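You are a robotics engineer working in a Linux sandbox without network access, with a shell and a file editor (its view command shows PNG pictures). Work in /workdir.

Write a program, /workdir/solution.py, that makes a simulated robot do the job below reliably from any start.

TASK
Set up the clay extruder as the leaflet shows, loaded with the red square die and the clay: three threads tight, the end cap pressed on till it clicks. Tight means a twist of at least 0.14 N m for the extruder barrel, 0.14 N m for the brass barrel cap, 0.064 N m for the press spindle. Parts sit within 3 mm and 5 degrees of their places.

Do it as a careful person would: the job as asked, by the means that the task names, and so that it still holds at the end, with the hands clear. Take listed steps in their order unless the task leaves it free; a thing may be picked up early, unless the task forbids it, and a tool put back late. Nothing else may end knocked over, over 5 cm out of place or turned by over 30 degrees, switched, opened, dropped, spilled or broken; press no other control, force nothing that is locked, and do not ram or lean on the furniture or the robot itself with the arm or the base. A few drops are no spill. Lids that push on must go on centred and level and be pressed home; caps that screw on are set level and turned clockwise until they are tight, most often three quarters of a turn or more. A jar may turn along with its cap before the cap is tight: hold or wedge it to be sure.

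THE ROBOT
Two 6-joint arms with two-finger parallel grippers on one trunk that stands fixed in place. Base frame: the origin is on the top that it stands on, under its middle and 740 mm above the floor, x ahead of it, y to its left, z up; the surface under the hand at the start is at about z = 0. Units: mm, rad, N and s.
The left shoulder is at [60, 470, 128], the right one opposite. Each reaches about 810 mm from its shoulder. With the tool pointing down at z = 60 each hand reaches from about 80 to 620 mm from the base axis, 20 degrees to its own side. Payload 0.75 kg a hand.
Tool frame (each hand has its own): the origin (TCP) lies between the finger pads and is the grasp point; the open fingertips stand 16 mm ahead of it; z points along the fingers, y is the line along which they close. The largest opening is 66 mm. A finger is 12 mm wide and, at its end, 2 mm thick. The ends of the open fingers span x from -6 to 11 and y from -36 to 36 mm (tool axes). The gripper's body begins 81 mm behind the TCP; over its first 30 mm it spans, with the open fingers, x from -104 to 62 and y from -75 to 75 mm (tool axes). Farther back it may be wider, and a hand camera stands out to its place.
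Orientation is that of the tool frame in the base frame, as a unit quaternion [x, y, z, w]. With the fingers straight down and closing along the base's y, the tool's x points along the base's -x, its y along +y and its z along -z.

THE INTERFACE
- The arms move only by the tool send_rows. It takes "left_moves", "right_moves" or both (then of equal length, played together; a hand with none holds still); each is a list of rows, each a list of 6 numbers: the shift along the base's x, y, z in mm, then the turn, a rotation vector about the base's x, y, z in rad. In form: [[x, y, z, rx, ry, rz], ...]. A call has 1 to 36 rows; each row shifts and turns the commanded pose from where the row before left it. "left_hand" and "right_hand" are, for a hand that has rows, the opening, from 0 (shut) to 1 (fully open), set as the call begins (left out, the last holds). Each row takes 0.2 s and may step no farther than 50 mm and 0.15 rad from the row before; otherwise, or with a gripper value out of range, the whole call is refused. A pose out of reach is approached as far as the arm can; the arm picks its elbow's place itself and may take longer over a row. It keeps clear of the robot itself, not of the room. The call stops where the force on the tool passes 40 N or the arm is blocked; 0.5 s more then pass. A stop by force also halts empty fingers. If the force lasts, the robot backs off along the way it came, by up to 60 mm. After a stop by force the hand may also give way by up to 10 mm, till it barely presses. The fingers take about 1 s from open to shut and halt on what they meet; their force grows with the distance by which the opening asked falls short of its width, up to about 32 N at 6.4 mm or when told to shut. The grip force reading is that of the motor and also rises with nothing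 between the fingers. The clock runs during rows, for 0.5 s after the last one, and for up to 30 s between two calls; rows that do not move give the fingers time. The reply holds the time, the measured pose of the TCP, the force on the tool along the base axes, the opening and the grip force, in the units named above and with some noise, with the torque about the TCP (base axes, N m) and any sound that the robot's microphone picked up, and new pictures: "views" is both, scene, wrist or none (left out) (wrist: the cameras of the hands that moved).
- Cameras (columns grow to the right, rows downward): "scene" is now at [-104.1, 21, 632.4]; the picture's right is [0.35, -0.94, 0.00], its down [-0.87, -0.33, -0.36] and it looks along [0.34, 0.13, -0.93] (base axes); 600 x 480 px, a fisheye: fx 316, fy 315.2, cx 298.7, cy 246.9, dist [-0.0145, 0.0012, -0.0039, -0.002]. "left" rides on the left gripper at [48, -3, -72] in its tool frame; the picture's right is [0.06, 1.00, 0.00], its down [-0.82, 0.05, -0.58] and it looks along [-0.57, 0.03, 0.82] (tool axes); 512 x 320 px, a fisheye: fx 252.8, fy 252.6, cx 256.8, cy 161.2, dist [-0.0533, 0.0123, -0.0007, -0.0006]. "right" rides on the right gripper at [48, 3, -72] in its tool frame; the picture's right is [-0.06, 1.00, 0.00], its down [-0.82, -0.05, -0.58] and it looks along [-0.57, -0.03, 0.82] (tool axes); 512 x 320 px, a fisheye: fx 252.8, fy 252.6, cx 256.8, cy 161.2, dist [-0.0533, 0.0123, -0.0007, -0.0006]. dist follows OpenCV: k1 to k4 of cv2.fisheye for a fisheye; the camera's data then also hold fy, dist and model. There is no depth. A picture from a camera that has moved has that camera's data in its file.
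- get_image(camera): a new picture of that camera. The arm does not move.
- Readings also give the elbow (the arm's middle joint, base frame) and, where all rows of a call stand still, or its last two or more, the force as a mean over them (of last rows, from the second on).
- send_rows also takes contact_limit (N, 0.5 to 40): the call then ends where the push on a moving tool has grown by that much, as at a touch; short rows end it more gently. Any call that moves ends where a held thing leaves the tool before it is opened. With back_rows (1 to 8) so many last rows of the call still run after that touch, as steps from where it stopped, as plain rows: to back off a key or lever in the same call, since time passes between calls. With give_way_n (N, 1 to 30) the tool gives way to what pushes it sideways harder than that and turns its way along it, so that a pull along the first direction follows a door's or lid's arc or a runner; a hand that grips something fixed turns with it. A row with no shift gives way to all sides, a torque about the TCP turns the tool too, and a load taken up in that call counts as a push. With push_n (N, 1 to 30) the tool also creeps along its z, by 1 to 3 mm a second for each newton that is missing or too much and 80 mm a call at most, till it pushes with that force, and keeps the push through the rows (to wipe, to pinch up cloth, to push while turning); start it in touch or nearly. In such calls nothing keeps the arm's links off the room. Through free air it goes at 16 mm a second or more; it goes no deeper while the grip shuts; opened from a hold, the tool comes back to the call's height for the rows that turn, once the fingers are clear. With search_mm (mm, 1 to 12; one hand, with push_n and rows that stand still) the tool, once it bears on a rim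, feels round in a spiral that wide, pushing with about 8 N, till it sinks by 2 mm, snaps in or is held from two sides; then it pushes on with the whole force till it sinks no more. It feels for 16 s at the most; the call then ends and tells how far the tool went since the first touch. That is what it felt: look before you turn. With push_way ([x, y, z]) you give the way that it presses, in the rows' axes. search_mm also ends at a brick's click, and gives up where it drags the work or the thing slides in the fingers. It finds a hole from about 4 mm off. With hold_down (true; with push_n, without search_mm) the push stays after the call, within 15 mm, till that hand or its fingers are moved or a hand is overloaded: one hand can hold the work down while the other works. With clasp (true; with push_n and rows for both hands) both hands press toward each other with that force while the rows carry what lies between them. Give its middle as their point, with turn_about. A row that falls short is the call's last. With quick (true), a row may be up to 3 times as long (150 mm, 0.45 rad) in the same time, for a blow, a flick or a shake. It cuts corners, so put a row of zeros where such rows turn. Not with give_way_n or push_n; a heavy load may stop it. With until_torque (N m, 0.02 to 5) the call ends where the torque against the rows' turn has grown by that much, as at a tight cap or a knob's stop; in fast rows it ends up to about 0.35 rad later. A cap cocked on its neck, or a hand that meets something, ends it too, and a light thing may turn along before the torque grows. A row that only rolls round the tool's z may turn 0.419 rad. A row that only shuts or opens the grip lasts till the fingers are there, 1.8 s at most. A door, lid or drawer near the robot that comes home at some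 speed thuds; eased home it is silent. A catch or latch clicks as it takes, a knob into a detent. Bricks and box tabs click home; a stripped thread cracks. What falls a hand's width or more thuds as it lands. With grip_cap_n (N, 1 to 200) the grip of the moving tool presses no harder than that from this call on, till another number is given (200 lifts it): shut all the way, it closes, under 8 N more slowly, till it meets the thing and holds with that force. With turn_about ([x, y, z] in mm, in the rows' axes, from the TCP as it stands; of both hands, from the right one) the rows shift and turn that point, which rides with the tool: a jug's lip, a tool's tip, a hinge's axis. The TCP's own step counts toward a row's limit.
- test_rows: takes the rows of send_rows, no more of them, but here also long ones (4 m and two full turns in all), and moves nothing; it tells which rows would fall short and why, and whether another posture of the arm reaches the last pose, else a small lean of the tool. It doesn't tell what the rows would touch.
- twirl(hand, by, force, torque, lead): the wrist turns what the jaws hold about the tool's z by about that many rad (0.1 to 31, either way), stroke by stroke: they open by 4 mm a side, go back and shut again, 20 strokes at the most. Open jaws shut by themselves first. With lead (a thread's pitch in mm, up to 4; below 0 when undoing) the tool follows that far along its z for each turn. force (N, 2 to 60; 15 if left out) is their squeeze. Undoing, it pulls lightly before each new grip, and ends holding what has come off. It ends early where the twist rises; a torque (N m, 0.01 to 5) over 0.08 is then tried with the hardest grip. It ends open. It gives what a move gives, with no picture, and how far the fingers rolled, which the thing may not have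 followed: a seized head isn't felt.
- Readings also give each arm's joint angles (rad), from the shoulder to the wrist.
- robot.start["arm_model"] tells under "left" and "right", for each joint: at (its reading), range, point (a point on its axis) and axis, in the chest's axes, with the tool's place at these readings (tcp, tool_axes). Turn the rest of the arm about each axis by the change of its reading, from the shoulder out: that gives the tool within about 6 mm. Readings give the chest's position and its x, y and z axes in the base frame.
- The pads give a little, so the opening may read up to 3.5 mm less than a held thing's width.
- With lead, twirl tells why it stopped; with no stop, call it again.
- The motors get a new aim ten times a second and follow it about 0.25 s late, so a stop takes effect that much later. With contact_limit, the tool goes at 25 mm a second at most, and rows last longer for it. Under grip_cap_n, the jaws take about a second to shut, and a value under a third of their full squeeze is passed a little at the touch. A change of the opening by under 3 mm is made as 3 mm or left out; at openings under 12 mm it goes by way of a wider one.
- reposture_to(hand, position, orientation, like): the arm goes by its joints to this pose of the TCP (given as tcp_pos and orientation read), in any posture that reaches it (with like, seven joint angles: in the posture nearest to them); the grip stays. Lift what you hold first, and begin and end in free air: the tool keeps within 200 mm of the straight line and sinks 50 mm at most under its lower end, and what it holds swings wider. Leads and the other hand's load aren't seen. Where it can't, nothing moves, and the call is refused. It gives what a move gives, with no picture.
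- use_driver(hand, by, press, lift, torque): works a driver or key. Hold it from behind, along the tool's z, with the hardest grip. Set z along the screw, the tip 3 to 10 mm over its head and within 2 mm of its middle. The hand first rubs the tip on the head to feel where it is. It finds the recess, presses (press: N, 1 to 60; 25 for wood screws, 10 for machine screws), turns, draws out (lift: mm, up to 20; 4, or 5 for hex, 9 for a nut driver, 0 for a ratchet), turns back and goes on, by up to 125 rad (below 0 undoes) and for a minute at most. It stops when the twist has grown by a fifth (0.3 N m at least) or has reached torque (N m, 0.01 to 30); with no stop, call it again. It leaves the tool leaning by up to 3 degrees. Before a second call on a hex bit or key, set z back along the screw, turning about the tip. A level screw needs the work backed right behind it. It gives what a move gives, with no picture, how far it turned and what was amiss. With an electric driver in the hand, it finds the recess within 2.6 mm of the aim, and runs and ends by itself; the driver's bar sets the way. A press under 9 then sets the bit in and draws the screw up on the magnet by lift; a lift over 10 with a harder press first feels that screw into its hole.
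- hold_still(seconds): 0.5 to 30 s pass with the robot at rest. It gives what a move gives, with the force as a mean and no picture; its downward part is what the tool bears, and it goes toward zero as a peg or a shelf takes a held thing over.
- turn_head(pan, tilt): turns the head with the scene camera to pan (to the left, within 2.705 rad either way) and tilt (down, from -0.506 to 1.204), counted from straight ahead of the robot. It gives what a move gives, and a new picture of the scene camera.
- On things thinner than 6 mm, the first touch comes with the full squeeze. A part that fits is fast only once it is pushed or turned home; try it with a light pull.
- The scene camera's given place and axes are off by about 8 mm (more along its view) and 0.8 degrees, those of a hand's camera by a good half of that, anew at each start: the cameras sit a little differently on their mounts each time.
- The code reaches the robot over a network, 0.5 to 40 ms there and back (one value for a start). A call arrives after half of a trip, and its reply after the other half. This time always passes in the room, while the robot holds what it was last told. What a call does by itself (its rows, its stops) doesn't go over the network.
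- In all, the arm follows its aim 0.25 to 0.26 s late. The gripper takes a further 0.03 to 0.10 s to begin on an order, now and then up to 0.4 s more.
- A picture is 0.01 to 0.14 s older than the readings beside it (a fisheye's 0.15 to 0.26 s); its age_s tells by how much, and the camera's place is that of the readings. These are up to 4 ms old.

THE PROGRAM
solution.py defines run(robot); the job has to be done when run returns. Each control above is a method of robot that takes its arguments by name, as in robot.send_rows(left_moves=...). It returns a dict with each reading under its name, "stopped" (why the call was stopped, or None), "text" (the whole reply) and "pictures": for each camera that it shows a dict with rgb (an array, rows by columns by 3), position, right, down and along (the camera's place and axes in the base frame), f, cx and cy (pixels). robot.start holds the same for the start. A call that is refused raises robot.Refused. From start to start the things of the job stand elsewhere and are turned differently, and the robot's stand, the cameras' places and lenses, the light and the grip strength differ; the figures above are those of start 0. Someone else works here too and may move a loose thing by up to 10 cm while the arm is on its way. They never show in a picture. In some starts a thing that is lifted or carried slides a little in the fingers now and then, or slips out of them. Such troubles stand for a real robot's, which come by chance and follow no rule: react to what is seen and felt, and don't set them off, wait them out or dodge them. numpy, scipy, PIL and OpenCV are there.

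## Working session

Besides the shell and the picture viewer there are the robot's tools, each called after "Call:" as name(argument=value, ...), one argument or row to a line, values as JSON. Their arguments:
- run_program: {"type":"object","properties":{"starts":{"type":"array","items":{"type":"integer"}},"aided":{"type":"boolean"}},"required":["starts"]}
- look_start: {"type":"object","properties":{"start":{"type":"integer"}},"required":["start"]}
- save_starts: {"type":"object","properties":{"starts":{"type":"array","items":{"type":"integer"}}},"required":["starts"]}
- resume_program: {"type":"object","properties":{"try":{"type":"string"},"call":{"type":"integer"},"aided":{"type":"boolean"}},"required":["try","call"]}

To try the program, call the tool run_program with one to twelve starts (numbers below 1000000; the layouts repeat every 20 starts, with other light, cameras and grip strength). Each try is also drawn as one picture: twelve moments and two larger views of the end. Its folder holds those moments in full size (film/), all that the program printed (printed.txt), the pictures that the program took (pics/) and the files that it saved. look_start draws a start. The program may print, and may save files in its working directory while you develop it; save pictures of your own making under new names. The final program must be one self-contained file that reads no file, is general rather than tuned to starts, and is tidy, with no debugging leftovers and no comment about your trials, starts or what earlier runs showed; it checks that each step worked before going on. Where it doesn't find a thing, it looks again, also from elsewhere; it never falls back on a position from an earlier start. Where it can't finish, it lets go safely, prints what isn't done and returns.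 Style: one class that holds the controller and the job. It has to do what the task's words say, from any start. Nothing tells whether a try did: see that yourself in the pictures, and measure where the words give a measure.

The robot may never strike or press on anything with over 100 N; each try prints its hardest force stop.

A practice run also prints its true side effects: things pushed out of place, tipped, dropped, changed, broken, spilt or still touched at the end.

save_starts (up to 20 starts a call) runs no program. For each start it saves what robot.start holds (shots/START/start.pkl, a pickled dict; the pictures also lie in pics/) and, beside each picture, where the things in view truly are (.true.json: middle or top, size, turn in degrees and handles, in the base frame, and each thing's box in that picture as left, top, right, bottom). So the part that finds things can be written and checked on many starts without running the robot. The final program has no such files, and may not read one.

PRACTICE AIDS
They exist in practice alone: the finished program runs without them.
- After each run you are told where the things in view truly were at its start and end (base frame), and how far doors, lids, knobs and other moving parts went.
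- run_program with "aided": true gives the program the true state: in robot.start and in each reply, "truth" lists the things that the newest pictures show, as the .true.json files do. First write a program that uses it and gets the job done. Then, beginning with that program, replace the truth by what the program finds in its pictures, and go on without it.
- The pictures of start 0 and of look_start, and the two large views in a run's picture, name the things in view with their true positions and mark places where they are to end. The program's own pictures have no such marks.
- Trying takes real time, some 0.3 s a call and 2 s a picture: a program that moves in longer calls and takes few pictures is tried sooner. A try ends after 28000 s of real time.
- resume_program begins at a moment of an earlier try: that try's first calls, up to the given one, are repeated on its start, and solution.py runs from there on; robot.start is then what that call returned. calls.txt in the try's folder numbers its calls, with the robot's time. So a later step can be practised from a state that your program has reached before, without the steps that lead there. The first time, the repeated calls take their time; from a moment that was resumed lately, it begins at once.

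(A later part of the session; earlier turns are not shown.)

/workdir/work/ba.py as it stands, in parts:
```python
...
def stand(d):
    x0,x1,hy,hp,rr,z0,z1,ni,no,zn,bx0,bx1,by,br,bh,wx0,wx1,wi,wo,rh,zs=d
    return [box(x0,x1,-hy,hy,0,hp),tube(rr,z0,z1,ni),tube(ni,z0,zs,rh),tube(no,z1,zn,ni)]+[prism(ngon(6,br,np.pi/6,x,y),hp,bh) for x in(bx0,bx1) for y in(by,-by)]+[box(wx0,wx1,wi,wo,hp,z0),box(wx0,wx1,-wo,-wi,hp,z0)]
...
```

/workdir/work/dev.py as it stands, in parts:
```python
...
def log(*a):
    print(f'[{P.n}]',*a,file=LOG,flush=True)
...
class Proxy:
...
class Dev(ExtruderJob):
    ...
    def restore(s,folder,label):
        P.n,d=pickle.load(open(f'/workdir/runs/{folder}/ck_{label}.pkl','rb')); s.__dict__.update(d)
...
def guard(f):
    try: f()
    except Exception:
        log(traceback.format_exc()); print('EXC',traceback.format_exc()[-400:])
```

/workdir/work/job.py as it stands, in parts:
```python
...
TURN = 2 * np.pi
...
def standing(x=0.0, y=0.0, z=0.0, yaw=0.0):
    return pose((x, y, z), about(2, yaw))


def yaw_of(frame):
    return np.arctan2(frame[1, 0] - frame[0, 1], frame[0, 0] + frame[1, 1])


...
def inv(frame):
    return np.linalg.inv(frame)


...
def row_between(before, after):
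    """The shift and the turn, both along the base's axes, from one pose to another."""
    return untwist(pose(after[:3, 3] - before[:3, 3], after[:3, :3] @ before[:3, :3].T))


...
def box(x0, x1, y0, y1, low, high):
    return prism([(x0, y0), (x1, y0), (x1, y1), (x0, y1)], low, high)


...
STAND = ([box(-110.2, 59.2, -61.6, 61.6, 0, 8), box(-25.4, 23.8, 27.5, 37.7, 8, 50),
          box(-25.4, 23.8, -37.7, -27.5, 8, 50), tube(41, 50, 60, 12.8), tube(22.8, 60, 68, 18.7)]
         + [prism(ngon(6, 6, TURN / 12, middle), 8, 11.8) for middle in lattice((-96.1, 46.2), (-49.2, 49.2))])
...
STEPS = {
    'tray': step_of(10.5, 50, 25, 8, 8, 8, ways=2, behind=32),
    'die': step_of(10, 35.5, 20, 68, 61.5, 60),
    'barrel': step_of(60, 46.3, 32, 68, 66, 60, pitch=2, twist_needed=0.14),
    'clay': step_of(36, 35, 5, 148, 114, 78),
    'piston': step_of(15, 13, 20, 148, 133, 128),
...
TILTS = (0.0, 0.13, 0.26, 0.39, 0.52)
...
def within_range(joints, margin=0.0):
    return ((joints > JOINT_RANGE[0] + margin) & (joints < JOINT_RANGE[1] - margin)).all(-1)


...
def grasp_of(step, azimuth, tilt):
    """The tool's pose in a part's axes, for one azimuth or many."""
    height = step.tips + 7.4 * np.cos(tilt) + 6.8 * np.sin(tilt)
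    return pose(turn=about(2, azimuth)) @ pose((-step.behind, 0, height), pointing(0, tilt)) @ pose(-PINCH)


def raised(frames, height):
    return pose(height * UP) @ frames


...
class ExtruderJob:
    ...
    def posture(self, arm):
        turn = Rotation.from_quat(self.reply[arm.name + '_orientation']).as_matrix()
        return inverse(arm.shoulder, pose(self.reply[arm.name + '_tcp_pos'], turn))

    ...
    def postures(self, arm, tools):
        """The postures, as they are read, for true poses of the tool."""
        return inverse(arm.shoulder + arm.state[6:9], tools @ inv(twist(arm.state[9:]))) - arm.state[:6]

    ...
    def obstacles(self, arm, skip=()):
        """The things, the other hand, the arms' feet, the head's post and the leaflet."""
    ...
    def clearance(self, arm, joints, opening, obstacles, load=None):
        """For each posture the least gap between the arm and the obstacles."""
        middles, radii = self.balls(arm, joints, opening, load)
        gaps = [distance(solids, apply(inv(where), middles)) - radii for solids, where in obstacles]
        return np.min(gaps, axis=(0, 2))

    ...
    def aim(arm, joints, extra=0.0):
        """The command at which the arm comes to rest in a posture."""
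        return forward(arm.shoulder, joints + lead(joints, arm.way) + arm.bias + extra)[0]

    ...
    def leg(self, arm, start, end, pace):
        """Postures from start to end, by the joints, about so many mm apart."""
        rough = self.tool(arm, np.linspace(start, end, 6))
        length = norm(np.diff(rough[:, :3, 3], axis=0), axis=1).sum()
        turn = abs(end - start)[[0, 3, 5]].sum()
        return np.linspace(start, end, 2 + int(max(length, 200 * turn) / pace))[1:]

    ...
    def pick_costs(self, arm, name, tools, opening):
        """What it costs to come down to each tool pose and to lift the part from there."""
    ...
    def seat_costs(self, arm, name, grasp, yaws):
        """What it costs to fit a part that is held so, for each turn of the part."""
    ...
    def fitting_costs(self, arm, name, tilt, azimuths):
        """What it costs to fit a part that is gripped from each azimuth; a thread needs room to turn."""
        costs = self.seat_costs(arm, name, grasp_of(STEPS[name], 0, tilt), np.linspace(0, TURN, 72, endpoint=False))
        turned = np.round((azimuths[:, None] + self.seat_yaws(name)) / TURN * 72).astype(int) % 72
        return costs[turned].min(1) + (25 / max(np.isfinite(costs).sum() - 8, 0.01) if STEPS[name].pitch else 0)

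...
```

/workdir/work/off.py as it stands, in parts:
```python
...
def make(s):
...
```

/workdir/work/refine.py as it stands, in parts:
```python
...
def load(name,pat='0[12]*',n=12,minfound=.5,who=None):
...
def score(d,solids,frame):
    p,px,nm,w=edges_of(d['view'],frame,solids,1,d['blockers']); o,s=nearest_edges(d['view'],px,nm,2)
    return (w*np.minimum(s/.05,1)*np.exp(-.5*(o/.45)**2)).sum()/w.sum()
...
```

View /workdir/work/a.png

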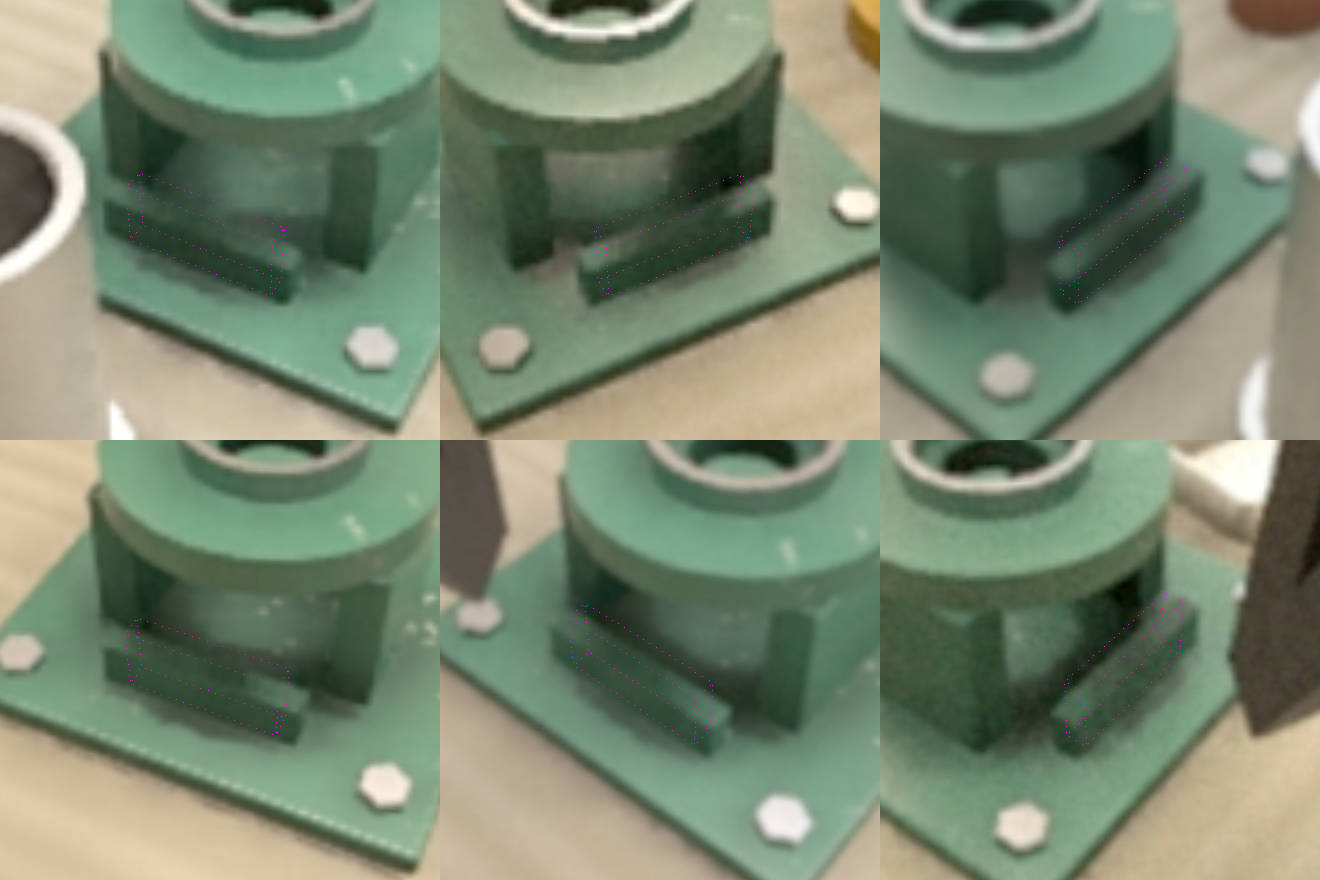

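```bash
cd /workdir/work; export OMP_NUM_THREADS=1 OPENBLAS_NUM_THREADS=1; cat refine.py | head -50; grep -n "32.6\|32\.[0-9]" lf.py stand.py lib0.py core.py 2>/dev/null | head; ls /workdir/work/*.png /workdir/*.png 2>/dev/null
```

```text
import glob,pickle,sys,random
from job import *
from scipy.optimize import minimize
np.set_printoptions(precision=2,suppress=True,linewidth=200)
def load(name,pat='0[12]*',n=12,minfound=.5,who=None):
    out=[]; seen=set()
    F=sorted(glob.glob(f'/workdir/runs/{pat}/f*.pkl')); random.Random(1).shuffle(F)
    for f in F:
        key=f.rsplit('_',1)[0]
        if key in seen: continue
        d=pickle.load(open(f,'rb'))
        if d['name']!=name or d['found']<minfound or (who and d['who'] not in who): continue
        seen.add(key); logs=np.log(cv2.GaussianBlur(d['rgb'].astype(np.float32),(0,0),.7)+20)
        d['view']=Record(tones=np.dstack([logs.mean(2),logs[...,0]-logs[...,1],logs[...,2]-logs[...,1]]),mask=np.unpackbits(d['mask']).reshape(320,512),focal=d['focal'],middle=d['middle'],bend=d['bend'],flows={},rgb=d['rgb'])
        d['f']=f[14:]; d['table']=d['who'] in('rate','measure')
        out.append(d)
        if len(out)==n: break
    return out
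def refit(d,solids):
    sd=(1.5,1.5,.2,.002,.002,.02) if d['table'] else (.7,.7,.7,.01,.01,.02)
    base=d['frame'] if d['table'] else d['prior']
    r=fit(d['view'],solids,lambda s:base@twist(s),np.zeros(6),np.diag(sd)**2,(3,2,2),d['blockers']); return base@twist(r.state),r
def score(d,solids,frame):
    p,px,nm,w=edges_of(d['view'],frame,solids,1,d['blockers']); o,s=nearest_edges(d['view'],px,nm,2)
    return (w*np.minimum(s/.05,1)*np.exp(-.5*(o/.45)**2)).sum()/w.sum()
def tune(D,model,x0,rounds=4):
    x=np.array(x0,float)
    for it in range(rounds):
        fr=[refit(d,model(*x)) for d in D]; f=lambda x:np.mean([score(d,model(*x),F) for d,(F,_) in zip(D,fr)])
        print(it,x,'score %.3f'%f(x),'found %.2f odd %.1f'%(np.mean([r.found for _,r in fr]),np.mean([r.odd for _,r in fr])),flush=True)
        for i in range(len(x)):
            c=[x+np.eye(len(x))[i]*k for k in (np.array([-.9,-.6,-.3,0,.3,.6,.9]) if it<2 else np.array([-.3,-.15,0,.15,.3]))]; x=max(c,key=f)
    print('final',x); return x
def show(D,solids,size=330,cols=4):
    ims=[]
    for d in D:
        F,r=refit(d,solids); px=edges_of(d['view'],F,solids,1.5,d['blockers'])[1]
        lo,hi=px.min(0),px.max(0); c=(lo+hi)/2; h=(hi-lo).max()/2+8; k=size/(2*h)
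        M=np.array([[k,0,size/2-k*c[0]],[0,k,size/2-k*c[1]]])
        im=cv2.warpAffine((255*(d['rgb'][:,:,::-1]/255.)**.6).astype(np.uint8),M,(size,size),flags=cv2.INTER_CUBIC)
        for u,v in px@M[:,:2].T+M[:,2]: im[int(round(v)),int(round(u))]=(255,0,255)
        cv2.putText(im,d['f'][:3]+d['f'][9:-4]+' %.2f'%r.found,(3,12),0,.42,(0,255,255),1); ims.append(im)
    while len(ims)%cols: ims.append(0*ims[0])
    return np.vstack([np.hstack(ims[i:i+cols]) for i in range(0,len(ims),cols)])
if __name__=='__main__':
    D=load('end cap','026*')
    m=lambda r,h,r2,h2:[tube(r,0,h),mark(ngon(20,r2),h2)]
    x=tune(D,m,(9.8,13,7.8,15.5),5); rows=[show(D[:4],m(*x))]
    for n in ('barrel','cap','spindle'): rows.append(show(load(n,'02[23]*',4),KINDS[n].solids))
    cv2.imwrite('a.png',np.vstack(rows))
/workdir/work/a.png
/workdir/work/b.png
/workdir/work/sc0.png
/workdir/work/sc1.png
/workdir/work/sc2.png
/workdir/work/sc3.png
/workdir/work/sc4.png
```

```bash
cd /workdir/work; export OMP_NUM_THREADS=1 OPENBLAS_NUM_THREADS=1; cat > t_bar.py <<'EOF'
from refine import *
def view_of(d):
    logs=np.log(cv2.GaussianBlur(d['rgb'].astype(np.float32),(0,0),.7)+20)
    return Record(tones=np.dstack([logs.mean(2),logs[...,0]-logs[...,1],logs[...,2]-logs[...,1]]),mask=np.unpackbits(d['mask']).reshape(320,512),focal=d['focal'],middle=d['middle'],bend=d['bend'],flows={},rgb=d['rgb'])
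if __name__=='__main__':
  D=[]
  for f in glob.glob('/workdir/runs/027_start1*/f00[0-5]*_1.pkl'):
    d=pickle.load(open(f,'rb'))
    if d['who']!='sight_stand' or d['found']<0.6: continue
    eye=inv(d['frame'])[:3,3]
    if eye[0]>30: d['view']=view_of(d); d['blockers']=[(STAND,d['frame'])]+list(d['blockers']); D.append(d)
  print(len(D))
  x=np.array([35,41,25,22.])
  f=lambda x:np.mean([score(d,[box(x[0],x[1],-x[2],x[2],8,x[3])],d['frame']) for d in D])
  for it in range(3):
    for i in (1,3,2,0):
        ks=np.arange(-3,3.1,.4) if it<2 else np.arange(-.6,.61,.2)
        s=[f(x+np.eye(4)[i]*k) for k in ks]; x=x+np.eye(4)[i]*ks[np.argmax(s)]
        if i==0: print(np.round(s,2))
    print(x,f(x))
EOF
python t_bar.py; ls /workdir/runs | head -12; ls /workdir/runs/00[1-4]*/pics | head -40
```

```text
33
002_start0
003_start12
004_start0
005_start0
005_start13
005_start19
005_start4
005_start6
005_start8
006_start6
006_start8
009_start4
/workdir/runs/002_start0/pics:
000_left.json
000_left.png
000_right.json
000_right.png
000_scene.json
000_scene.png
004_left.json
004_left.png
007_left.json
007_left.png
009_left.json
009_left.png
011_left.json
011_left.png
014_left.json
014_left.png
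017_left.json
017_left.png
019_left.json
019_left.png
021_left.json
021_left.png
024_left.json
024_left.png
027_left.json
027_left.png
029_left.json
029_left.png
031_left.json
031_left.png

/workdir/runs/003_start12/pics:
000_left.json
000_left.png
000_right.json
000_right.png
000_scene.json
000_scene.png
003_left.jsonTraceback (most recent call last):
  File "/workdir/work/t_bar.py", line 18, in <module>
    s=[f(x+np.eye(4)[i]*k) for k in ks]; x=x+np.eye(4)[i]*ks[np.argmax(s)]
       ~^^^^^^^^^^^^^^^^^^
  File "/workdir/work/t_bar.py", line 14, in <lambda>
    f=lambda x:np.mean([score(d,[box(x[0],x[1],-x[2],x[2],8,x[3])],d['frame']) for d in D])
                        ~~~~~^^^^^^^^^^^^^^^^^^^^^^^^^^^^^^^^^^^^^^^^^^^^^^^^^
  File "/workdir/work/refine.py", line 24, in score
    p,px,nm,w=edges_of(d['view'],frame,solids,1,d['blockers']); o,s=nearest_edges(d['view'],px,nm,2)
                                                                    ~~~~~~~~~~~~~^^^^^^^^^^^^^^^^^^^
  File "/workdir/work/job.py", line 455, in nearest_edges
    profile = sum(cv2.remap(view.tones, (line + side * aside).astype(np.float32), None, cv2.INTER_CUBIC,
              ~~~^^^^^^^^^^^^^^^^^^^^^^^^^^^^^^^^^^^^^^^^^^^^^^^^^^^^^^^^^^^^^^^^^^^^^^^^^^^^^^^^^^^^^^^
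                            borderMode=cv2.BORDER_REPLICATE) for side in (-1, 0, 1)) / 3
                            ^^^^^^^^^^^^^^^^^^^^^^^^^^^^^^^^^^^^^^^^^^^^^^^^^^^^^^^^
  File "/workdir/work/job.py", line 455, in <genexpr>
    profile = sum(cv2.remap(view.tones, (line + side * aside).astype(np.float32), None, cv2.INTER_CUBIC,
                  ~~~~~~~~~^^^^^^^^^^^^^^^^^^^^^^^^^^^^^^^^^^^^^^^^^^^^^^^^^^^^^^^^^^^^^^^^^^^^^^^^^^^^^
                            borderMode=cv2.BORDER_REPLICATE) for side in (-1, 0, 1)) / 3
                            ^^^^^^^^^^^^^^^^^^^^^^^^^^^^^^^^
cv2.error: OpenCV(4.12.0) /io/opencv/modules/imgproc/src/imgwarp.cpp:1703: error: (-215:Assertion failed) !_map1.empty() in function 'remap'
```

```bash
cd /workdir/work; export OMP_NUM_THREADS=1 OPENBLAS_NUM_THREADS=1; sed -i "s/; o,s=nearest_edges(d\['view'\],px,nm,2)/\n    if len(p)<3: return 0\n    o,s=nearest_edges(d['view'],px,nm,2)/" refine.py; python t_bar.py; cat lf.py | head -30
```

```text
33
[0.37 0.37 0.36 0.36 0.37 0.38 0.43 0.5  0.52 0.46 0.4  0.38 0.36 0.35 0.35 0.35]
[35.2 42.8 25.6 21. ] 0.5195504841257328
[0.4  0.4  0.39 0.39 0.4  0.42 0.48 0.54 0.54 0.47 0.42 0.4  0.39 0.38 0.38 0.38]
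[35.  42.6 25.8 21.2] 0.543177763031213
[0.46 0.49 0.53 0.55 0.55 0.53 0.49]
[35.  42.6 25.8 21. ] 0.5478653226862344
import sys,pickle,os,json; sys.path.insert(0,'work')
from ba import *
V,D,pos=pickle.load(open('work/V3.pkl','rb'))
ims=[]
for s in (0,6,8,19):
    r=pickle.load(open(f'runs/005_start{s}/scene.pkl','rb')); c=r['pictures']['scene']; c['F']=features(c['rgb']); T={t['name']:t for t in r['truth']}
    S=pose(np.array(T['round die']['centre'])+[100,-200,-9]); C=inv(campose(c)); sol=M['stand'][0](D['stand'])
    gg=np.stack(np.meshgrid(np.arange(-40,41,2.),np.arange(-40,41,2.),[0]),-1).reshape(-1,3); sh=gg[search(c,C@S,sol,gg,1.).argmax()]
    X,x,q,H=refine(c,C@S,sol,[20,20,20,.015,.015,.02],(3,2,2),np.r_[sh,0,0,0]); C=X@inv(S)
    t=json.load(open('work/truth.json'))[str(s)]['leaflet']; O=pose([*t['centre'][:2],0],rot([0,0,np.radians(t['yaw']+90)]))
    m=(c['F'][...,0]>np.median(c['F'][200:300,200:400,0])+.25).astype(np.uint8); n,lab,st,_=cv2.connectedComponentsWithStats(m); k=1+st[1:,4].argmax()
    cnt=max(cv2.findContours((lab==k).astype(np.uint8),cv2.RETR_EXTERNAL,cv2.CHAIN_APPROX_NONE)[0],key=len); q=cv2.approxPolyDP(cv2.convexHull(cnt),15,True)[:,0].astype(float)
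    E=inv(C@O); d=rays(c,q)@E[:3,:3].T; 
    print(s,[np.round(E[:3,3]+dd*(((0 if v>q[:,1].mean() else 265)-E[2,3])/dd[2])) for dd,(u,v) in zip(d,q)])
def g(n): 
    im=cv2.imread(f'runs/004_start0/{n}.png'); return cv2.resize((255*(im/255.)**0.8).astype(np.uint8)[20:300,116:396],None,fx=2,fy=2,interpolation=cv2.INTER_CUBIC)
# tray & wheel ortho
for n,h,k,z,span in (('tray0','left','catch tray',18,160),('wheel0','right','hand wheel',14,80),('wheel1','right','hand wheel',14,80)):
    c=load(f'runs/004_start0/{n}.pkl',0,h); t=c['truth'][k]; O=pose([*t['centre'][:2],0],rot([0,0,np.radians(t['yaw'])])); T=inv(c['tool']@c['M'])@O
    sol=[box(-25,25,-65,65,0,18)] if 'tray' in n else M[k][0](D[k])
    gg=np.stack(np.meshgrid(np.arange(-24,25,1.5),np.arange(-24,25,1.5),np.arange(-16,17,4)),-1).reshape(-1,3)
    if 'tray' in n: T,x,q,H=refine(c,T,sol,[20,20,20,.1,.1,.1],(5,4,3,2),np.r_[gg[search(c,T,sol,gg,1.5).argmax()],0,0,0])
    else: T=[v for v in V if v.get('close')==k][int(n[-1])]['W']@O
    u,v=np.meshgrid(*[np.linspace(-span/2,span/2,560)]*2); U=project(c,apply(T,np.dstack([u,-v,0*u+z]))).astype(np.float32)
    ims.append(cv2.remap(c['rgb'][:,:,::-1].copy(),U,None,cv2.INTER_CUBIC))
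cv2.imwrite('work/a.png',np.vstack([np.hstack(ims),np.hstack([g('tray1'),g('tray2'),g('stand1')])]))
```

```bash
cd /workdir/runs; grep -B6 -A1 "STOP.*upper arm" 027_start109/log.txt | grep -v " fit " | head -8 | cut -c1-200; sed -n '222p' 027_start109/calls.txt | cut -c1-300;  grep -A22 "TOOK spindle right fit" 027_start107/log.txt | cut -c1-190; grep -B14 "TOOK spindle right fit" 027_start107/log.txt | cut -c1-190
```

```text
[217]   go l travel 17 at [299.5 400.  238.6] err [-0.5 -0.  -1.4] dq [ 1 -1 -4 -1 -1  0]
[218]   go r travel 4 at [ 328.6 -353.8  163.2] err [ 0.3  1.  -0.9] dq [ 2 -2 -1  2 -4 -2]
[220]   go r travel 7 at [ 164.2 -374.9  163.5] err [ 4.1  1.7 -0.5] dq [ -8 -18   9  -1  -7  -7]
[222] STOP send_rows stopped in row 8 (right hand): the arm was blocked (upper arm on something outside); the commanded pose is now the measured one
[222]   go r travel 23 at [ 129.9 -338.7  159.8] err [145.4 -15.3  -4.3] dq [ -852  -129    59  -134   124 -1307]
--
[274]   go l travel 17 at [297.8 402.  238. ] err [-2.2  2.  -2. ] dq [  5   4 -10   0   1   5]
[275]   go r travel 4 at [ 327.  -354.7  163.3] err [-1.3  0.  -0.8] dq [-1  2 -5  4 -1 -3]
222 361.8 s send_rows
[764] TOOK spindle right fit at [ 398.9 -168.7    6. ] tilt 0.38 F[0.9 0.3 2.5] T[-0.1, 0.08, -0.02] open 20.2 grip 32.8 ([397.0, -164.0, 51.0], -87.0, 5, [5.0, 96.0])
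[765]   go r rise 8 at [ 395.9 -170.2  116.9] err [-1.1  0.5 -3.8] dq [ 3 -6 -4 -1 -4  3]
[766]  fit 766_1 <genexpr> found 0.43 seen 117 odd 1.4 moved [0.9 0.7 0.4] [ 0.3 -0.5 -0. ]
[766]  fit 766_2 <genexpr> found 0.47 seen 118 odd 1.3 moved [ 3.8  3.2 -1.8] [ 1.2 -1.8 -0.2]
[767]   go r travel 12 at [355.6 -23.8 277.6] err [ 0.9 -0.2 -2.8] dq [ 1 -7  4 -6  5  1]
[768]  fit 768_1 <genexpr> found 0.39 seen 120 odd 0.8 moved [ 0.3 -0.   0.2] [-0.2 -0.1  0. ]
[768]  fit 768_2 <genexpr> found 0.69 seen 121 odd 1.8 moved [ 4.   3.1 -0.3] [-0.1 -0.8  0.3]
[768] SLID spindle [ 4.   3.1 -0.3] [-0.1 -0.8  0.3] ([353.0, -17.0, 253.0], -50.0, 6, [207.0, 299.0])
[768]  fit 768_3 sight_stand found 0.74 seen 106 odd 1.4 moved [-1.1 -0.9  0.4] [-0.2  0.   0.1]
[769]   go r carry 5 at [354.  -27.8 250.2] err [-0.5  0.1 -2.1] dq [ 0 -3 -1  1  2 -1]
[770]  fit 770_1 <genexpr> found 0.65 seen 121 odd 0.3 moved [ 0.1  0.2 -0. ] [ 0.1 -0.  -0. ]
[770]  fit 770_2 <genexpr> found 0.66 seen 126 odd 1.4 moved [-4.1 -4.6  0.7] [-5.1  4.7  0.1]
[770]  fit 770_3 sight_stand found 0.85 seen 152 odd 1.1 moved [ 0.3 -0.4  0.2] [-0.  -0.2 -0. ]
[771]  fit 771_1 <genexpr> found 0.64 seen 121 odd 0.2 moved [ 0.   0.1 -0.1] [ 0. -0.  0.]
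[771]  fit 771_2 <genexpr> found 0.65 seen 126 odd 1.4 moved [-4.2 -4.8  0.9] [-5.1  4.7  0.2]
[771]  fit 771_3 sight_stand found 0.85 seen 151 odd 0.8 moved [ 0.1 -0.   0.2] [ 0.  -0.1  0. ]
[772]   go r lower 2 at [354.8 -28.  247.3] err [ 0.4  0.1 -0.1] dq [ 0 -4  8 -3  6  1]
[773]   go r lower 7 at [353.3 -28.1 243.8] err [-1.1 -0.   5.5] dq [ 1 12 -4  2 -6  1]
[773] LOWER spindle True 2 [ -0.6   0.9 174. ] F[3.9 5.1 3.7] T[-0.17, 0.01, 0.02] open 20.2 grip 33.2
[774]   go r screw 18 at [350.4 -21.5 242.6] err [ 2.9 -1.1  3.5] dq [-9  1 11 10  2 -9]
[774]   tw spindle 0.239 0.02 -0.1 [  2.7  -0.4 172.8] 20.2
[775]   go r screw 1 at [345.9 -18.5 243.4] err [-1.6  1.3  0.3] dq [ 0  3 -3 11 -5 -2]
[775]   tw spindle 0.25 0.08 -0.04 [ -2.1   1.9 173.5] 20.2
[748]   go r settle 3 at [ 400.  -166.1   99.4] err [-0.1  0.4 -0.2] dq [ 0  0  0  3 -2 -1]
[749]   go r lower 23 at [ 402.1 -164.8   72.8] err [2.1 1.9 6.4] dq [ 2  8 10 -4  3  1]
[749] LOWER spindle True 5 [  48.8 -144.7    6.6] F[ 0.3  0.8 10.7] T[-0.13, 0.25, -0.02] open 20.5 grip 32.8
[750]   go r relax 1 at [ 402.3 -164.7   73. ] err [0.2 0.1 0.2] dq [ 1  0  0 -3 -1  2]
[752]   go r rise 7 at [ 404.9 -164.1  146.8] err [2.  0.4 0.8] dq [-2 -1  4 -1 -4 -6]
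[752] CHECKPOINT 752
[752] ADVANCE spindle t 1123.2
[755]   go r travel 2 at [ 398.8 -170.3  177.3] err [ 0.8 -1.  -2.3] dq [-3 -9  7 -1 13  1]
[756]  fit 756_1 sight_stand found 0.95 seen 248 odd 0.7 moved [ 0.1 -0.  -0.2] [-0.  -0.2  0.1]
[756]  fit 756_2 measure found 0.81 seen 34 odd 0.1 moved [-0.2 -0.   0. ] [-0.   0.   0.2]
[759]   go r travel 2 at [ 398.4 -169.7  124.9] err [ 0.5 -0.4  0.3] dq [-2 -4  8  2 11  0]
[760]  fit 760_1 sight_stand found 0.78 seen 253 odd 1.1 moved [0.7 0.7 0.4] [ 0.1 -0.1 -0.1]
[760]  fit 760_2 measure found 0.99 seen 63 odd 1.3 moved [-0.  -0.9  0.7] [-0.1 -0.1 -0.3]
[763]   go r take 8 at [ 397.6 -170.6   76.4] err [-0.3 -0.7 -1.7] dq [ 0 -3  0 -2  2 -2]
[764] TOOK spindle right fit at [ 398.9 -168.7    6. ] tilt 0.38 F[0.9 0.3 2.5] T[-0.1, 0.08, -0.02] open 20.2 grip 32.8 ([397.0, -164.0, 51.0], -87.0, 5, [5.0, 96.0])
```

```bash
cd /workdir/work; cat off.py t_plan.py; grep ADVANCE /workdir/runs/027_start107/log.txt | tail -4; grep ADVANCE /workdir/runs/027_start105/log.txt | grep "end cap" | head -4; grep ADVANCE /workdir/runs/027_start108/log.txt | grep die | head -2; grep -A14 "ADVANCE die" /workdir/runs/027_start108/log.txt | head -16 | cut -c1-150
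```

```text
import sys,pickle,json,time
from job import *
np.set_printoptions(precision=1,suppress=True,linewidth=220)
TN={'tray':'catch tray','block':'spindle block','cap':'brass barrel cap','wheel':'hand wheel','barrel':'extruder barrel','clay':'terracotta clay roll','die':'square die','spindle':'press spindle'}
TR=json.load(open('/workdir/work/truth.json'))
def make(s):
    st=pickle.load(open(f'/workdir/shots/{s}/start.pkl','rb'))
    j=ExtruderJob(Record(start=st)); T=TR[str(s)]
    c=T['round die']['centre']; j.stand=standing(c[0]+100,c[1]-200)
    for n in KINDS:
        t=T.get(TN.get(n,n))
        if t: j.places[n]=standing(t['centre'][0],t['centre'][1],6*(n=='spindle'),np.radians(t['yaw']+90*(n=='tray')))
    t=T.get('leaflet')
    if t: j.leaflet=standing(t['centre'][0],t['centre'][1],0,np.radians(t['yaw']+90))
    for a in j.arms:
        j.reply=dict(j.reply); P=pose((300,400*a.side,240),pointing(-.3*a.side,0))
        j.reply[a.name+'_tcp_pos']=P[:3,3]; j.reply[a.name+'_orientation']=Rotation.from_matrix(P[:3,:3]).as_quat()
    return j
from off import *
def pk(j,n):
    return ' '.join(f"{a.name[0]}"+"%.1f/%d"%min((o.costs.min(),o.tilt*100) for o in j.grasps(a,n,j.places[n])) for a in j.arms)
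for s in range(20):
    j=make(s); j0=make(s); out=[]; t0=time.time()
    for n in STEPS:
        p=j.plan(n,j.arms); w=j.places[n]
        if not p or p.cost>4.5: out.append(f"\n    {n}: {p and round(p.cost,1)} at {w[:2,3].round().astype(int).tolist()} rel {(w-j.stand)[:2,3].astype(int).tolist()} pick now {pk(j,n)} | first {pk(j0,n)}")
        j.places.pop(n); j.fitted[n]=standing(TRAY_SEAT*(n=='tray'),0,STEPS[n].seat)
    print(s,j.stand[:2,3].astype(int).tolist(),j.leaflet is not None and (j.leaflet[:2,3],np.degrees(yaw_of(j.leaflet)).round()),''.join(out))
[1157] ADVANCE spindle t 1901.1
[1203] ADVANCE spindle t 1991.2
[1249] ADVANCE spindle t 2081.2
[1295] ADVANCE spindle t 2171.4
[676] ADVANCE end cap t 1151.5
[707] ADVANCE end cap t 1201.9
[745] ADVANCE end cap t 1252.9
[780] ADVANCE end cap t 1302.3
[207] ADVANCE die t 269.7
[224] ADVANCE die t 282.9
[207] ADVANCE die t 269.7
[217] SETBACK the die cannot be gripped where it stands < advance advance pick take take choose
[218]   go l relax 1 at [195.9  68.9  81. ] err [-0.5  0.2  1.7] dq [ 0  3  2 -2  5  1]
[220]   go r relax 1 at [ 298.2 -400.6  241.5] err [ 0.1  0.1 -0.2] dq [ 1  1 -1  0 -2  1]
[222]   go l travel 21 at [301.2 400.6 240.9] err [1.2 0.6 0.9] dq [ 1 -2  5  3  1 -2]
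[224] SURVEY missing []
[224] CHECKPOINT 224
[224] ADVANCE die t 282.9
[234] SETBACK the die cannot be gripped where it stands < advance advance pick take take choose
[235]   go l relax 1 at [301.4 401.1 241.6] err [0.2 0.4 0.5] dq [ 5  1  1 -4 -1  5]
[237]   go r relax 1 at [ 297.2 -400.8  240.4] err [ 0.   0.2 -0.8] dq [ 2 -2 -1 -2 -1  2]
[240] SURVEY missing []
[240] CHECKPOINT 240
[240] ADVANCE die t 292.1
[250] SETBACK the die cannot be gripped where it stands < advance advance pick take take choose
[251]   go l relax 1 at [301.3 401.1 241.6] err [-0.1 -0.   0. ] dq [0 0 0 0 0 0]
```

```bash
cd /workdir/work; export OMP_NUM_THREADS=1 OPENBLAS_NUM_THREADS=1; cat >> off.py <<'EOF'
def at(folder,label):
    j=make(int(folder.split('start')[1])%20); j.__dict__.update(pickle.load(open(f'/workdir/runs/{folder}/ck_{label}.pkl','rb'))[1]); return j
EOF
grep ADVANCE /workdir/runs/027_start107/log.txt | grep spindle | head -2; python - <<'EOF'
from off import *
def why(j,n):
    st=STEPS[n]; az=np.linspace(0,TURN,st.ways or 24,endpoint=False)
    print(n,j.places[n][:3,3],'stand',j.stand[:2,3],'leaflet',j.leaflet[:2,3])
    for a in j.arms:
        for t in TILTS+(0.65,):
            g=grasp_of(st,az,t); p=j.pick_costs(a,n,j.places[n]@g,min(st.width+9,66)); f=j.fitting_costs(a,n,t,az)
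            sc=j.seat_costs(a,n,grasp_of(st,0,t),np.linspace(0,TURN,72,endpoint=False))
            print(' ',a.name,t,'pick n',np.isfinite(p).sum(),'min %.1f'%p.min(),'fit n',np.isfinite(sc).sum(),'min %.1f'%f.min(),'sum %.1f'%(p+f).min(),'shunned',len(a.shunned))
why(at('027_start107',721),'spindle')
why(at('027_start105',745),'end cap')
why(at('027_start108',207),'die')
EOF
```

```text
[721] ADVANCE spindle t 1076.0
[752] ADVANCE spindle t 1123.2
spindle [ 400.1 -168.     6. ] stand [355.1 -20.5] leaflet [ 590. -111.]
  left 0.0 pick n 0 min inf fit n 0 min inf sum inf shunned 0
  left 0.13 pick n 0 min inf fit n 0 min inf sum inf shunned 0
  left 0.26 pick n 0 min inf fit n 0 min inf sum inf shunned 0
  left 0.39 pick n 0 min inf fit n 13 min 5.8 sum inf shunned 0
  left 0.52 pick n 0 min inf fit n 20 min 2.1 sum inf shunned 0
  left 0.65 pick n 0 min inf fit n 24 min 1.6 sum inf shunned 0
  right 0.0 pick n 22 min 0.0 fit n 0 min inf sum inf shunned 0
  right 0.13 pick n 22 min 0.0 fit n 0 min inf sum inf shunned 0
  right 0.26 pick n 21 min 0.0 fit n 18 min 3.2 sum 3.2 shunned 0
  right 0.39 pick n 21 min 0.0 fit n 25 min 1.5 sum 1.5 shunned 0
  right 0.52 pick n 20 min 0.0 fit n 28 min 1.3 sum 1.3 shunned 0
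  right 0.65 pick n 16 min 0.3 fit n 30 min 1.1 sum 1.5 shunned 0
end cap [180. -60.   0.] stand [364.  -64.7] leaflet [650.  48.]
  left 0.0 pick n 22 min 0.0 fit n 0 min inf sum inf shunned 0
  left 0.13 pick n 22 min 0.0 fit n 0 min inf sum inf shunned 0
  left 0.26 pick n 17 min 0.0 fit n 0 min inf sum inf shunned 0
  left 0.39 pick n 15 min 0.0 fit n 0 min inf sum inf shunned 0
  left 0.52 pick n 14 min 0.0 fit n 0 min inf sum inf shunned 0
  left 0.65 pick n 10 min 0.4 fit n 12 min 0.6 sum 1.0 shunned 0
  right 0.0 pick n 22 min 0.0 fit n 0 min inf sum inf shunned 0
  right 0.13 pick n 21 min 0.0 fit n 24 min 0.8 sum 0.8 shunned 0
  right 0.26 pick n 21 min 0.0 fit n 31 min 0.0 sum 0.0 shunned 0
  right 0.39 pick n 21 min 0.0 fit n 33 min 0.0 sum 0.0 shunned 0
  right 0.52 pick n 18 min 0.5 fit n 35 min 0.0 sum 0.5 shunned 0
  right 0.65 pick n 16 min 0.8 fit n 36 min 0.0 sum 0.8 shunned 0
die [118.9 338.7   0. ] stand [257.5  67.7] leaflet [532.  81.]
  left 0.0 pick n 8 min 0.0 fit n 66 min 0.0 sum 0.0 shunned 0
  left 0.13 pick n 5 min 1.0 fit n 65 min 0.0 sum 1.0 shunned 0
  left 0.26 pick n 4 min 1.3 fit n 64 min 0.0 sum 1.4 shunned 0
  left 0.39 pick n 3 min 1.4 fit n 64 min 0.0 sum 1.6 shunned 0
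  left 0.52 pick n 5 min 1.4 fit n 64 min 0.0 sum 1.7 shunned 0
  left 0.65 pick n 3 min 1.5 fit n 54 min 0.4 sum 2.0 shunned 0
  right 0.0 pick n 0 min inf fit n 0 min inf sum inf shunned 0
  right 0.13 pick n 0 min inf fit n 23 min 0.8 sum inf shunned 0
  right 0.26 pick n 0 min inf fit n 30 min 0.0 sum inf shunned 0
  right 0.39 pick n 0 min inf fit n 31 min 0.0 sum inf shunned 0
  right 0.52 pick n 0 min inf fit n 33 min 0.0 sum inf shunned 0
  right 0.65 pick n 0 min inf fit n 33 min 0.0 sum inf shunned 0
```

```bash
cd /workdir; cat > solution.py <<'EOF'
import sys; sys.path.insert(0,'/workdir/work')
from dev import *
def go(robot):
    j=Dev(Proxy(robot)); j.restore('027_start108','224'); a=j.arms[0]; st=STEPS['die']
    az=np.linspace(0,TURN,24,endpoint=False); base=None
    for t in TILTS+(0.65,0.78):
        out=[]
        for z in az:
            tool=j.places['die']@inv(standing(yaw=yaw_of(j.places['die'])))@grasp_of(st,z,t)
            q=j.postures(a,np.array([raised(tool,33),raised(tool,-2)]))
            if not within_range(q,0.0).all(): continue
            c=j.clearance(a,q,45,j.obstacles(a,('die',))).min()
            cmds=[a.command]+[j.aim(a,x) for x in [*j.leg(a,j.posture(a),q[0],80),q[1]]]
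            rows=[row_between(b,c_).tolist() for b,c_ in zip(cmds,cmds[1:])]
            r=j.robot.test_rows(left_moves=rows)
            k=[f'{v}'[:150] for kk,v in r.items() if 'fall short' in kk]
            out.append(f'{z:.1f}:{c:.0f}{"X" if k else "ok"}')
            if k and (t,round(z,1)) in ((0,0.0),(0,5.2),(0.26,5.2),(0.52,2.9),(0,2.1)): log(len(rows),k)
        log(t,' '.join(out))
def run(robot): guard(lambda: go(robot))
EOF
```

```text
(no output)
```

Call:
resume_program(
  try="027_start108",
  call=224,
  aided=true,
)

```text
start 108: the program ran to its end; ended at 286 s after 103 calls; force stops 0; side effects: none; picture: runs/028_start108/film.png
truly, at the start (base frame, mm): catch tray middle [271.0, 225.0, 9.0], turned -16.0 degrees; square die middle [112.0, 350.0, 9.0], turned -125.0 degrees; terracotta clay roll middle [34.0, 114.0, 25.0], turned -25.0 degrees; piston middle [107.0, 203.0, 16.0], turned -167.0 degrees; hand wheel middle [117.0, -265.0, 7.0], turned 73.0 degrees; extruder barrel middle [308.0, 449.0, 44.0], turned -176.0 degrees; brass barrel cap middle [347.0, -136.0, 18.0], turned 127.0 degrees; press spindle middle [231.0, -104.0, 51.0], turned -90.0 degrees; end cap middle [51.0, -104.0, 8.0], turned -13.0 degrees; leaflet middle [526.0, 94.0, 133.0], turned -86.0 degrees; spindle block middle [231.0, -104.0, 16.0], turned -90.0 degrees; round die middle [150.0, 280.0, 9.0], turned -90.0 degrees; triangle die middle [150.0, 420.0, 9.0], turned -90.0 degrees
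truly, at the end (base frame, mm): catch tray middle [219.0, 80.0, 17.0], turned 89.0 degrees; square die middle [112.0, 350.0, 9.0], turned -125.0 degrees; terracotta clay roll middle [34.0, 114.0, 25.0], turned -25.0 degrees; piston middle [107.0, 203.0, 16.0], turned -167.0 degrees; hand wheel middle [117.0, -265.0, 7.0], turned 73.0 degrees; extruder barrel middle [308.0, 449.0, 44.0], turned -176.0 degrees; brass barrel cap middle [347.0, -136.0, 18.0], turned 127.0 degrees; press spindle middle [231.0, -104.0, 51.0], turned -90.0 degrees; end cap middle [51.0, -104.0, 8.0], turned -13.0 degrees; triangle die middle [150.0, 420.0, 9.0], turned -90.0 degrees; round die middle [150.0, 280.0, 9.0], turned -90.0 degrees; spindle block middle [231.0, -104.0, 16.0], turned -90.0 degrees; celadon glaze jar middle [610.0, 580.0, 43.0], turned -110.0 degrees; leaflet middle [526.0, 94.0, 133.0], turned -86.0 degrees
```

```bash
cd /workdir/work; ./lg xxx 330
```

```text
/workdir/runs/028_start108/
[225] 7 ["row 6, 7 (row 6: the arm would meet the robot's body; short by 35.0 mm and 0.035 rad; no clear posture reaches the last pose from here)"]
[243] 5 ["row 5 (row 5: the arm would meet the robot's body; short by 31.0 mm and 0.0 rad; no clear posture reaches the last pose from here; it does with the to"]
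[246] 0.0 0.0:-8X 0.3:-9X 0.5:-9X 0.8:-10X 1.0:-7X 1.3:-1X 1.6:7X 2.4:10X 2.6:1X 2.9:-6X 3.1:-9X 3.4:-9X 3.7:-9X 3.9:-8X 4.2:-4X 4.5:3X 4.7:11X 5.0:20X 5.2:21X 5.5:13X 5.8:4X 6.0:-3X
[268] 0.13 0.0:-11X 0.3:-10X 0.5:-9X 0.8:-7X 1.0:-3X 1.3:5X 1.6:14X 2.4:16X 2.6:7X 2.9:-1X 3.1:-6X 3.4:-9X 3.7:-9X 3.9:-10X 4.2:-8X 4.5:-3X 4.7:5X 5.0:13X 5.2:15X 5.5:7X 5.8:-1X 6.0:-7X
[284] 0.26 0.0:-13X 0.3:-10X 0.5:-8X 0.8:-5X 1.0:2X 1.3:10X 2.4:22X 2.6:12X 2.9:4X 3.1:-3X 3.4:-7X 3.7:-9X 3.9:-12X 4.2:-12X 4.5:-8X 6.0:-12X
[297] 0.39 0.0:-15X 0.3:-10X 0.5:-7X 0.8:-1X 1.0:6X 1.3:16X 2.6:18X 2.9:9X 3.1:0X 3.4:-6X 3.7:-9X 3.9:-14X 4.2:-15X
[304] 10 ["row 8, 9, 10 (row 8: the arm would meet the robot's body; short by 4.0 mm and 0.035 rad; no clear posture reaches the last pose from here)"]
[308] 0.52 0.0:-17X 0.3:-10X 0.5:-6X 0.8:2X 1.0:11X 2.6:23X 2.9:14X 3.1:4X 3.4:-4X 3.7:-9X 3.9:-15X
[318] 0.65 0.0:-18X 0.3:-13X 0.5:-4X 0.8:5X 2.6:22X 2.9:18X 3.1:8X 3.4:-2X 3.7:-11X 3.9:-16X
[327] 0.78 0.0:-20X 0.3:-14X 0.5:-2X 2.9:18X 3.1:11X 3.4:1X 3.7:-10X 3.9:-20X 4.2:-23X
```

```bash
cd /workdir; sed -i 's/for t in TILTS+(0.65,0.78):/for t in (-0.13,-0.26,-0.39,-0.52,-0.65):/; s/\[:150\]/[:300]/; s/((0,0.0),(0,5.2),(0.26,5.2),(0.52,2.9),(0,2.1))/((-.13,5.2),(-0.26,5.2),(-0.52,5.2))/' solution.py
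```

```text
(no output)
```

Call:
resume_program(
  try="027_start108",
  call=224,
  aided=true,
)

```text
start 108: the program ran to its end; ended at 285 s after 88 calls; force stops 0; side effects: none; picture: runs/029_start108/film.png
truly, at the start (base frame, mm): catch tray middle [271.0, 225.0, 9.0], turned -16.0 degrees; square die middle [112.0, 350.0, 9.0], turned -125.0 degrees; terracotta clay roll middle [34.0, 114.0, 25.0], turned -25.0 degrees; piston middle [107.0, 203.0, 16.0], turned -167.0 degrees; hand wheel middle [117.0, -265.0, 7.0], turned 73.0 degrees; extruder barrel middle [308.0, 449.0, 44.0], turned -176.0 degrees; brass barrel cap middle [347.0, -136.0, 18.0], turned 127.0 degrees; press spindle middle [231.0, -104.0, 51.0], turned -90.0 degrees; end cap middle [51.0, -104.0, 8.0], turned -13.0 degrees; leaflet middle [526.0, 94.0, 133.0], turned -86.0 degrees; spindle block middle [231.0, -104.0, 16.0], turned -90.0 degrees; round die middle [150.0, 280.0, 9.0], turned -90.0 degrees; triangle die middle [150.0, 420.0, 9.0], turned -90.0 degrees
truly, at the end (base frame, mm): catch tray middle [219.0, 80.0, 17.0], turned 89.0 degrees; square die middle [112.0, 350.0, 9.0], turned -125.0 degrees; terracotta clay roll middle [34.0, 114.0, 25.0], turned -25.0 degrees; piston middle [107.0, 203.0, 16.0], turned -167.0 degrees; hand wheel middle [117.0, -265.0, 7.0], turned 73.0 degrees; extruder barrel middle [308.0, 449.0, 44.0], turned -176.0 degrees; brass barrel cap middle [347.0, -136.0, 18.0], turned 127.0 degrees; press spindle middle [231.0, -104.0, 51.0], turned -90.0 degrees; end cap middle [51.0, -104.0, 8.0], turned -13.0 degrees; triangle die middle [150.0, 420.0, 9.0], turned -90.0 degrees; round die middle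 [150.0, 280.0, 9.0], turned -90.0 degrees; spindle block middle [231.0, -104.0, 16.0], turned -90.0 degrees; celadon glaze jar middle [610.0, 580.0, 43.0], turned -110.0 degrees; leaflet middle [526.0, 94.0, 133.0], turned -86.0 degrees
```

```bash
cd /workdir/work; ./lg xxx 400
```

```text
/workdir/runs/029_start108/
[243] 5 ["row 5 (row 5: the arm would meet the robot's body; short by 14.0 mm and 0.0 rad; no clear posture reaches the last pose from here; it does with the tool turned by [0.052, 0.262, 0.035] rad about the base axes)"]
[246] -0.13 0.0:-5X 0.3:-8X 0.5:-9X 0.8:-12X 1.0:-11X 1.3:-6X 1.6:1X 2.4:2X 2.6:-5X 2.9:-10X 3.1:-12X 3.4:-10X 3.7:-8X 3.9:-5X 4.2:0X 4.5:8X 4.7:17X 5.0:26ok 5.2:26X 5.5:19X 5.8:10X 6.0:2X
[264] -0.26 0.0:-1X 0.3:-7X 0.5:-9X 0.8:-14X 1.0:-15X 2.9:-14X 3.1:-14X 3.4:-10X 3.7:-7X 3.9:-2X 4.2:5X 4.5:14X 4.7:23ok 5.0:29ok 5.2:31ok 5.5:25X 5.8:16X 6.0:6X
[280] -0.39 0.0:2X 0.3:-5X 0.5:-10X 0.8:-15X 3.1:-16X 3.4:-10X 3.7:-6X 3.9:1X 4.2:9X 4.5:18X 4.7:23ok 5.0:29ok 5.2:30ok 5.5:24X 5.8:19X 6.0:11X
[296] -0.52 0.0:6X 0.3:-3X 0.5:-13X 0.8:-17X 3.1:-17X 3.4:-16X 3.7:-4X 3.9:4X 4.2:14X 4.5:18ok 4.7:18ok 5.0:29ok 5.2:30ok 5.5:24X 5.8:19X 6.0:15X
[312] -0.65 0.0:10X 0.3:-3X 0.5:-10X 0.8:-25X 3.1:-25X 3.4:-14X 3.7:-5X 3.9:7X 4.2:15X 4.5:8ok 4.7:-2ok 5.0:14ok 5.2:30ok 5.5:22X 5.8:15X 6.0:14X
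```

```bash
cd /workdir/runs; for s in 107 110 109; do echo == $s; grep -m1 -B9 -A3 "held thing left" 027_start$s/log.txt | grep -v " fit " | cut -c1-170; done; grep -h "SOUND" 027_start1*/log.txt | sort | uniq -c | sort -k2 | head -20; for s in 100 101 102 103 104 105 106 107 108 109 110 111; do echo -n "$s: "; grep SLID 027_start$s/log.txt | python3 -c "
import sys,re
o=[]
for l in sys.stdin:
    m=re.match(r'\[(\d+)\] SLID ([a-z ]+) \[([^\]]*)\] \[([^\]]*)\]',l); v=[float(x) for x in m[3].split()]
    if v[2]<-2.5: o.append(f'{m[2]}@{m[1]}:{v[2]}')
print(' '.join(o))"; done
```

```text
== 107
[42]   go r travel 8 at [180.3  32.   97.2] err [-1.5  0.2 -3.2] dq [ 4 -5 -2 -3 -3 -1]
[46]   go r travel 2 at [180.3  34.3  43.3] err [ 0.1  0.7 -2.1] dq [ 0 -9  9  0  5  4]
[50]   go r take 3 at [179.8  33.5  30. ] err [-0.4 -0.6  0.6] dq [ 1  4 -4 -2 -1 -3]
[52]   go r rise 5 at [179.1  32.6  49.4] err [-0.4  0.  -3.1] dq [ 1 -5 -2  0 -4  0]
[53] STOP send_rows stopped in row 1 (right hand): the held thing left the tool; the commanded pose is now the measured one
[53] SLID tray [  7.3  -0.1 -11.9] [ -0.3 -10.2   0.5] ([172.0, 57.0, 9.0], -178.0, 0, [0.0, 18.0])
== 110
[316]   go l travel 3 at [438.6 254.4  80.1] err [-0.4  2.5  2.6] dq [ 7  8 -2 -7  7 12]
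[317]   go l settle 1 at [438.5 252.8  76.8] err [-0.6  0.8 -0.7] dq [ 0 -1 -1  2  3  3]
[318]   go l take 4 at [438.5 251.   56.5] err [-0.5 -1.   0.5] dq [-2  2 -2 -2 -2 -7]
[320]   go l rise 5 at [436.4 252.4  75.4] err [-1.1  0.8 -4.2] dq [ 0 -6 -6  1 -4 -2]
[321] SLID clay [ 1.  -1.4 -1.5] [-0.1 -1.  -0.4] ([436.0, 242.0, 46.0], 41.0, 0, [21.0, 71.0])
[322] STOP send_rows stopped in row 7 (left hand): the held thing left the tool; the commanded pose is now the measured one
[322]   go l travel 14 at [387.9 161.8 158.3] err [ 38.  121.2 -81.9] dq [ 219  321 -787   -3 -464    6]
[322] SETBACK the left arm was stopped: stopped in row 7 (left hand): the held thing left the tool; the commanded pose is now the measured one < advance advance bring car
[323]   go l relax 1 at [387.6 161.9 158.7] err [-0.3  0.1  0.4] dq [-1  0  2  1  4 -3]
== 109
[145]   go l lower 4 at [289.8  37.8  96.7] err [-0.3  0.6 -0.7] dq [-1  0 -3  4 -1  1]
[146]   go l lower 10 at [290.4  38.7  91.7] err [0.3 1.5 8.5] dq [ 3 12  8 -4 19 -4]
[147]   go l lower 14 at [290.3  38.7  91.6] err [0.1 1.6 8.5] dq [ 1 14  5  2 16 -5]
[148]   go l lower 14 at [290.4  38.7  91.5] err [0.2 1.6 8.4] dq [ 3 11  9 -2 20 -4]
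[149]   go l lower 14 at [290.3  38.7  91.4] err [0.1 1.6 8.4] dq [ 1 12  8  2 19 -5]
[149] LOWER die False 5 [ 0.2  1.6 64.5] F[-3.5  7.3 16.7] T[0.25, 0.13, 0.0] open 34.0 grip 18.3
[149] SETBACK the die does not go in < advance advance install
[150]   go l relax 1 at [290.5  38.7  91.9] err [ 0.2 -0.1  0.5] dq [0 0 2 0 2 0]
[151]   go l withdraw 3 at [290.3  36.1 102.2] err [ 0.2 -1.1  1.3] dq [-2 -3  9  2  5 -1]
[152] STOP send_rows stopped in row 7 (left hand): the held thing left the tool; the commanded pose is now the measured one
[152]   go l travel 11 at [333.  121.2 103.1] err [ -8.5 -96.8  34.3] dq [-171 -156  364    1  208   80]
[152] SETBACK the left arm was stopped: stopped in row 7 (left hand): the held thing left the tool; the commanded pose is now the measured one < take_stock free_hand set_
[153]   go l relax 1 at [333.  121.2 103.2] err [-0.   0.   0.1] dq [0 0 0 0 0 0]
      1 [777] SOUND heard: thud thud
      1 [787] SOUND heard: snap snap
      1 [820] SOUND heard: snap snap
      1 [892] SOUND heard: snap snap
100: clay@504:-3.3 cap@576:-5.9 end cap@811:-3.4
101: 
102: 
103: 
104: 
105: piston@416:-2.6
106: piston@559:-6.5 piston@561:-4.2 piston@598:-7.6 spindle@751:-3.3
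107: tray@53:-11.9
108: 
109: 
110: 
111: barrel@532:-3.4
```

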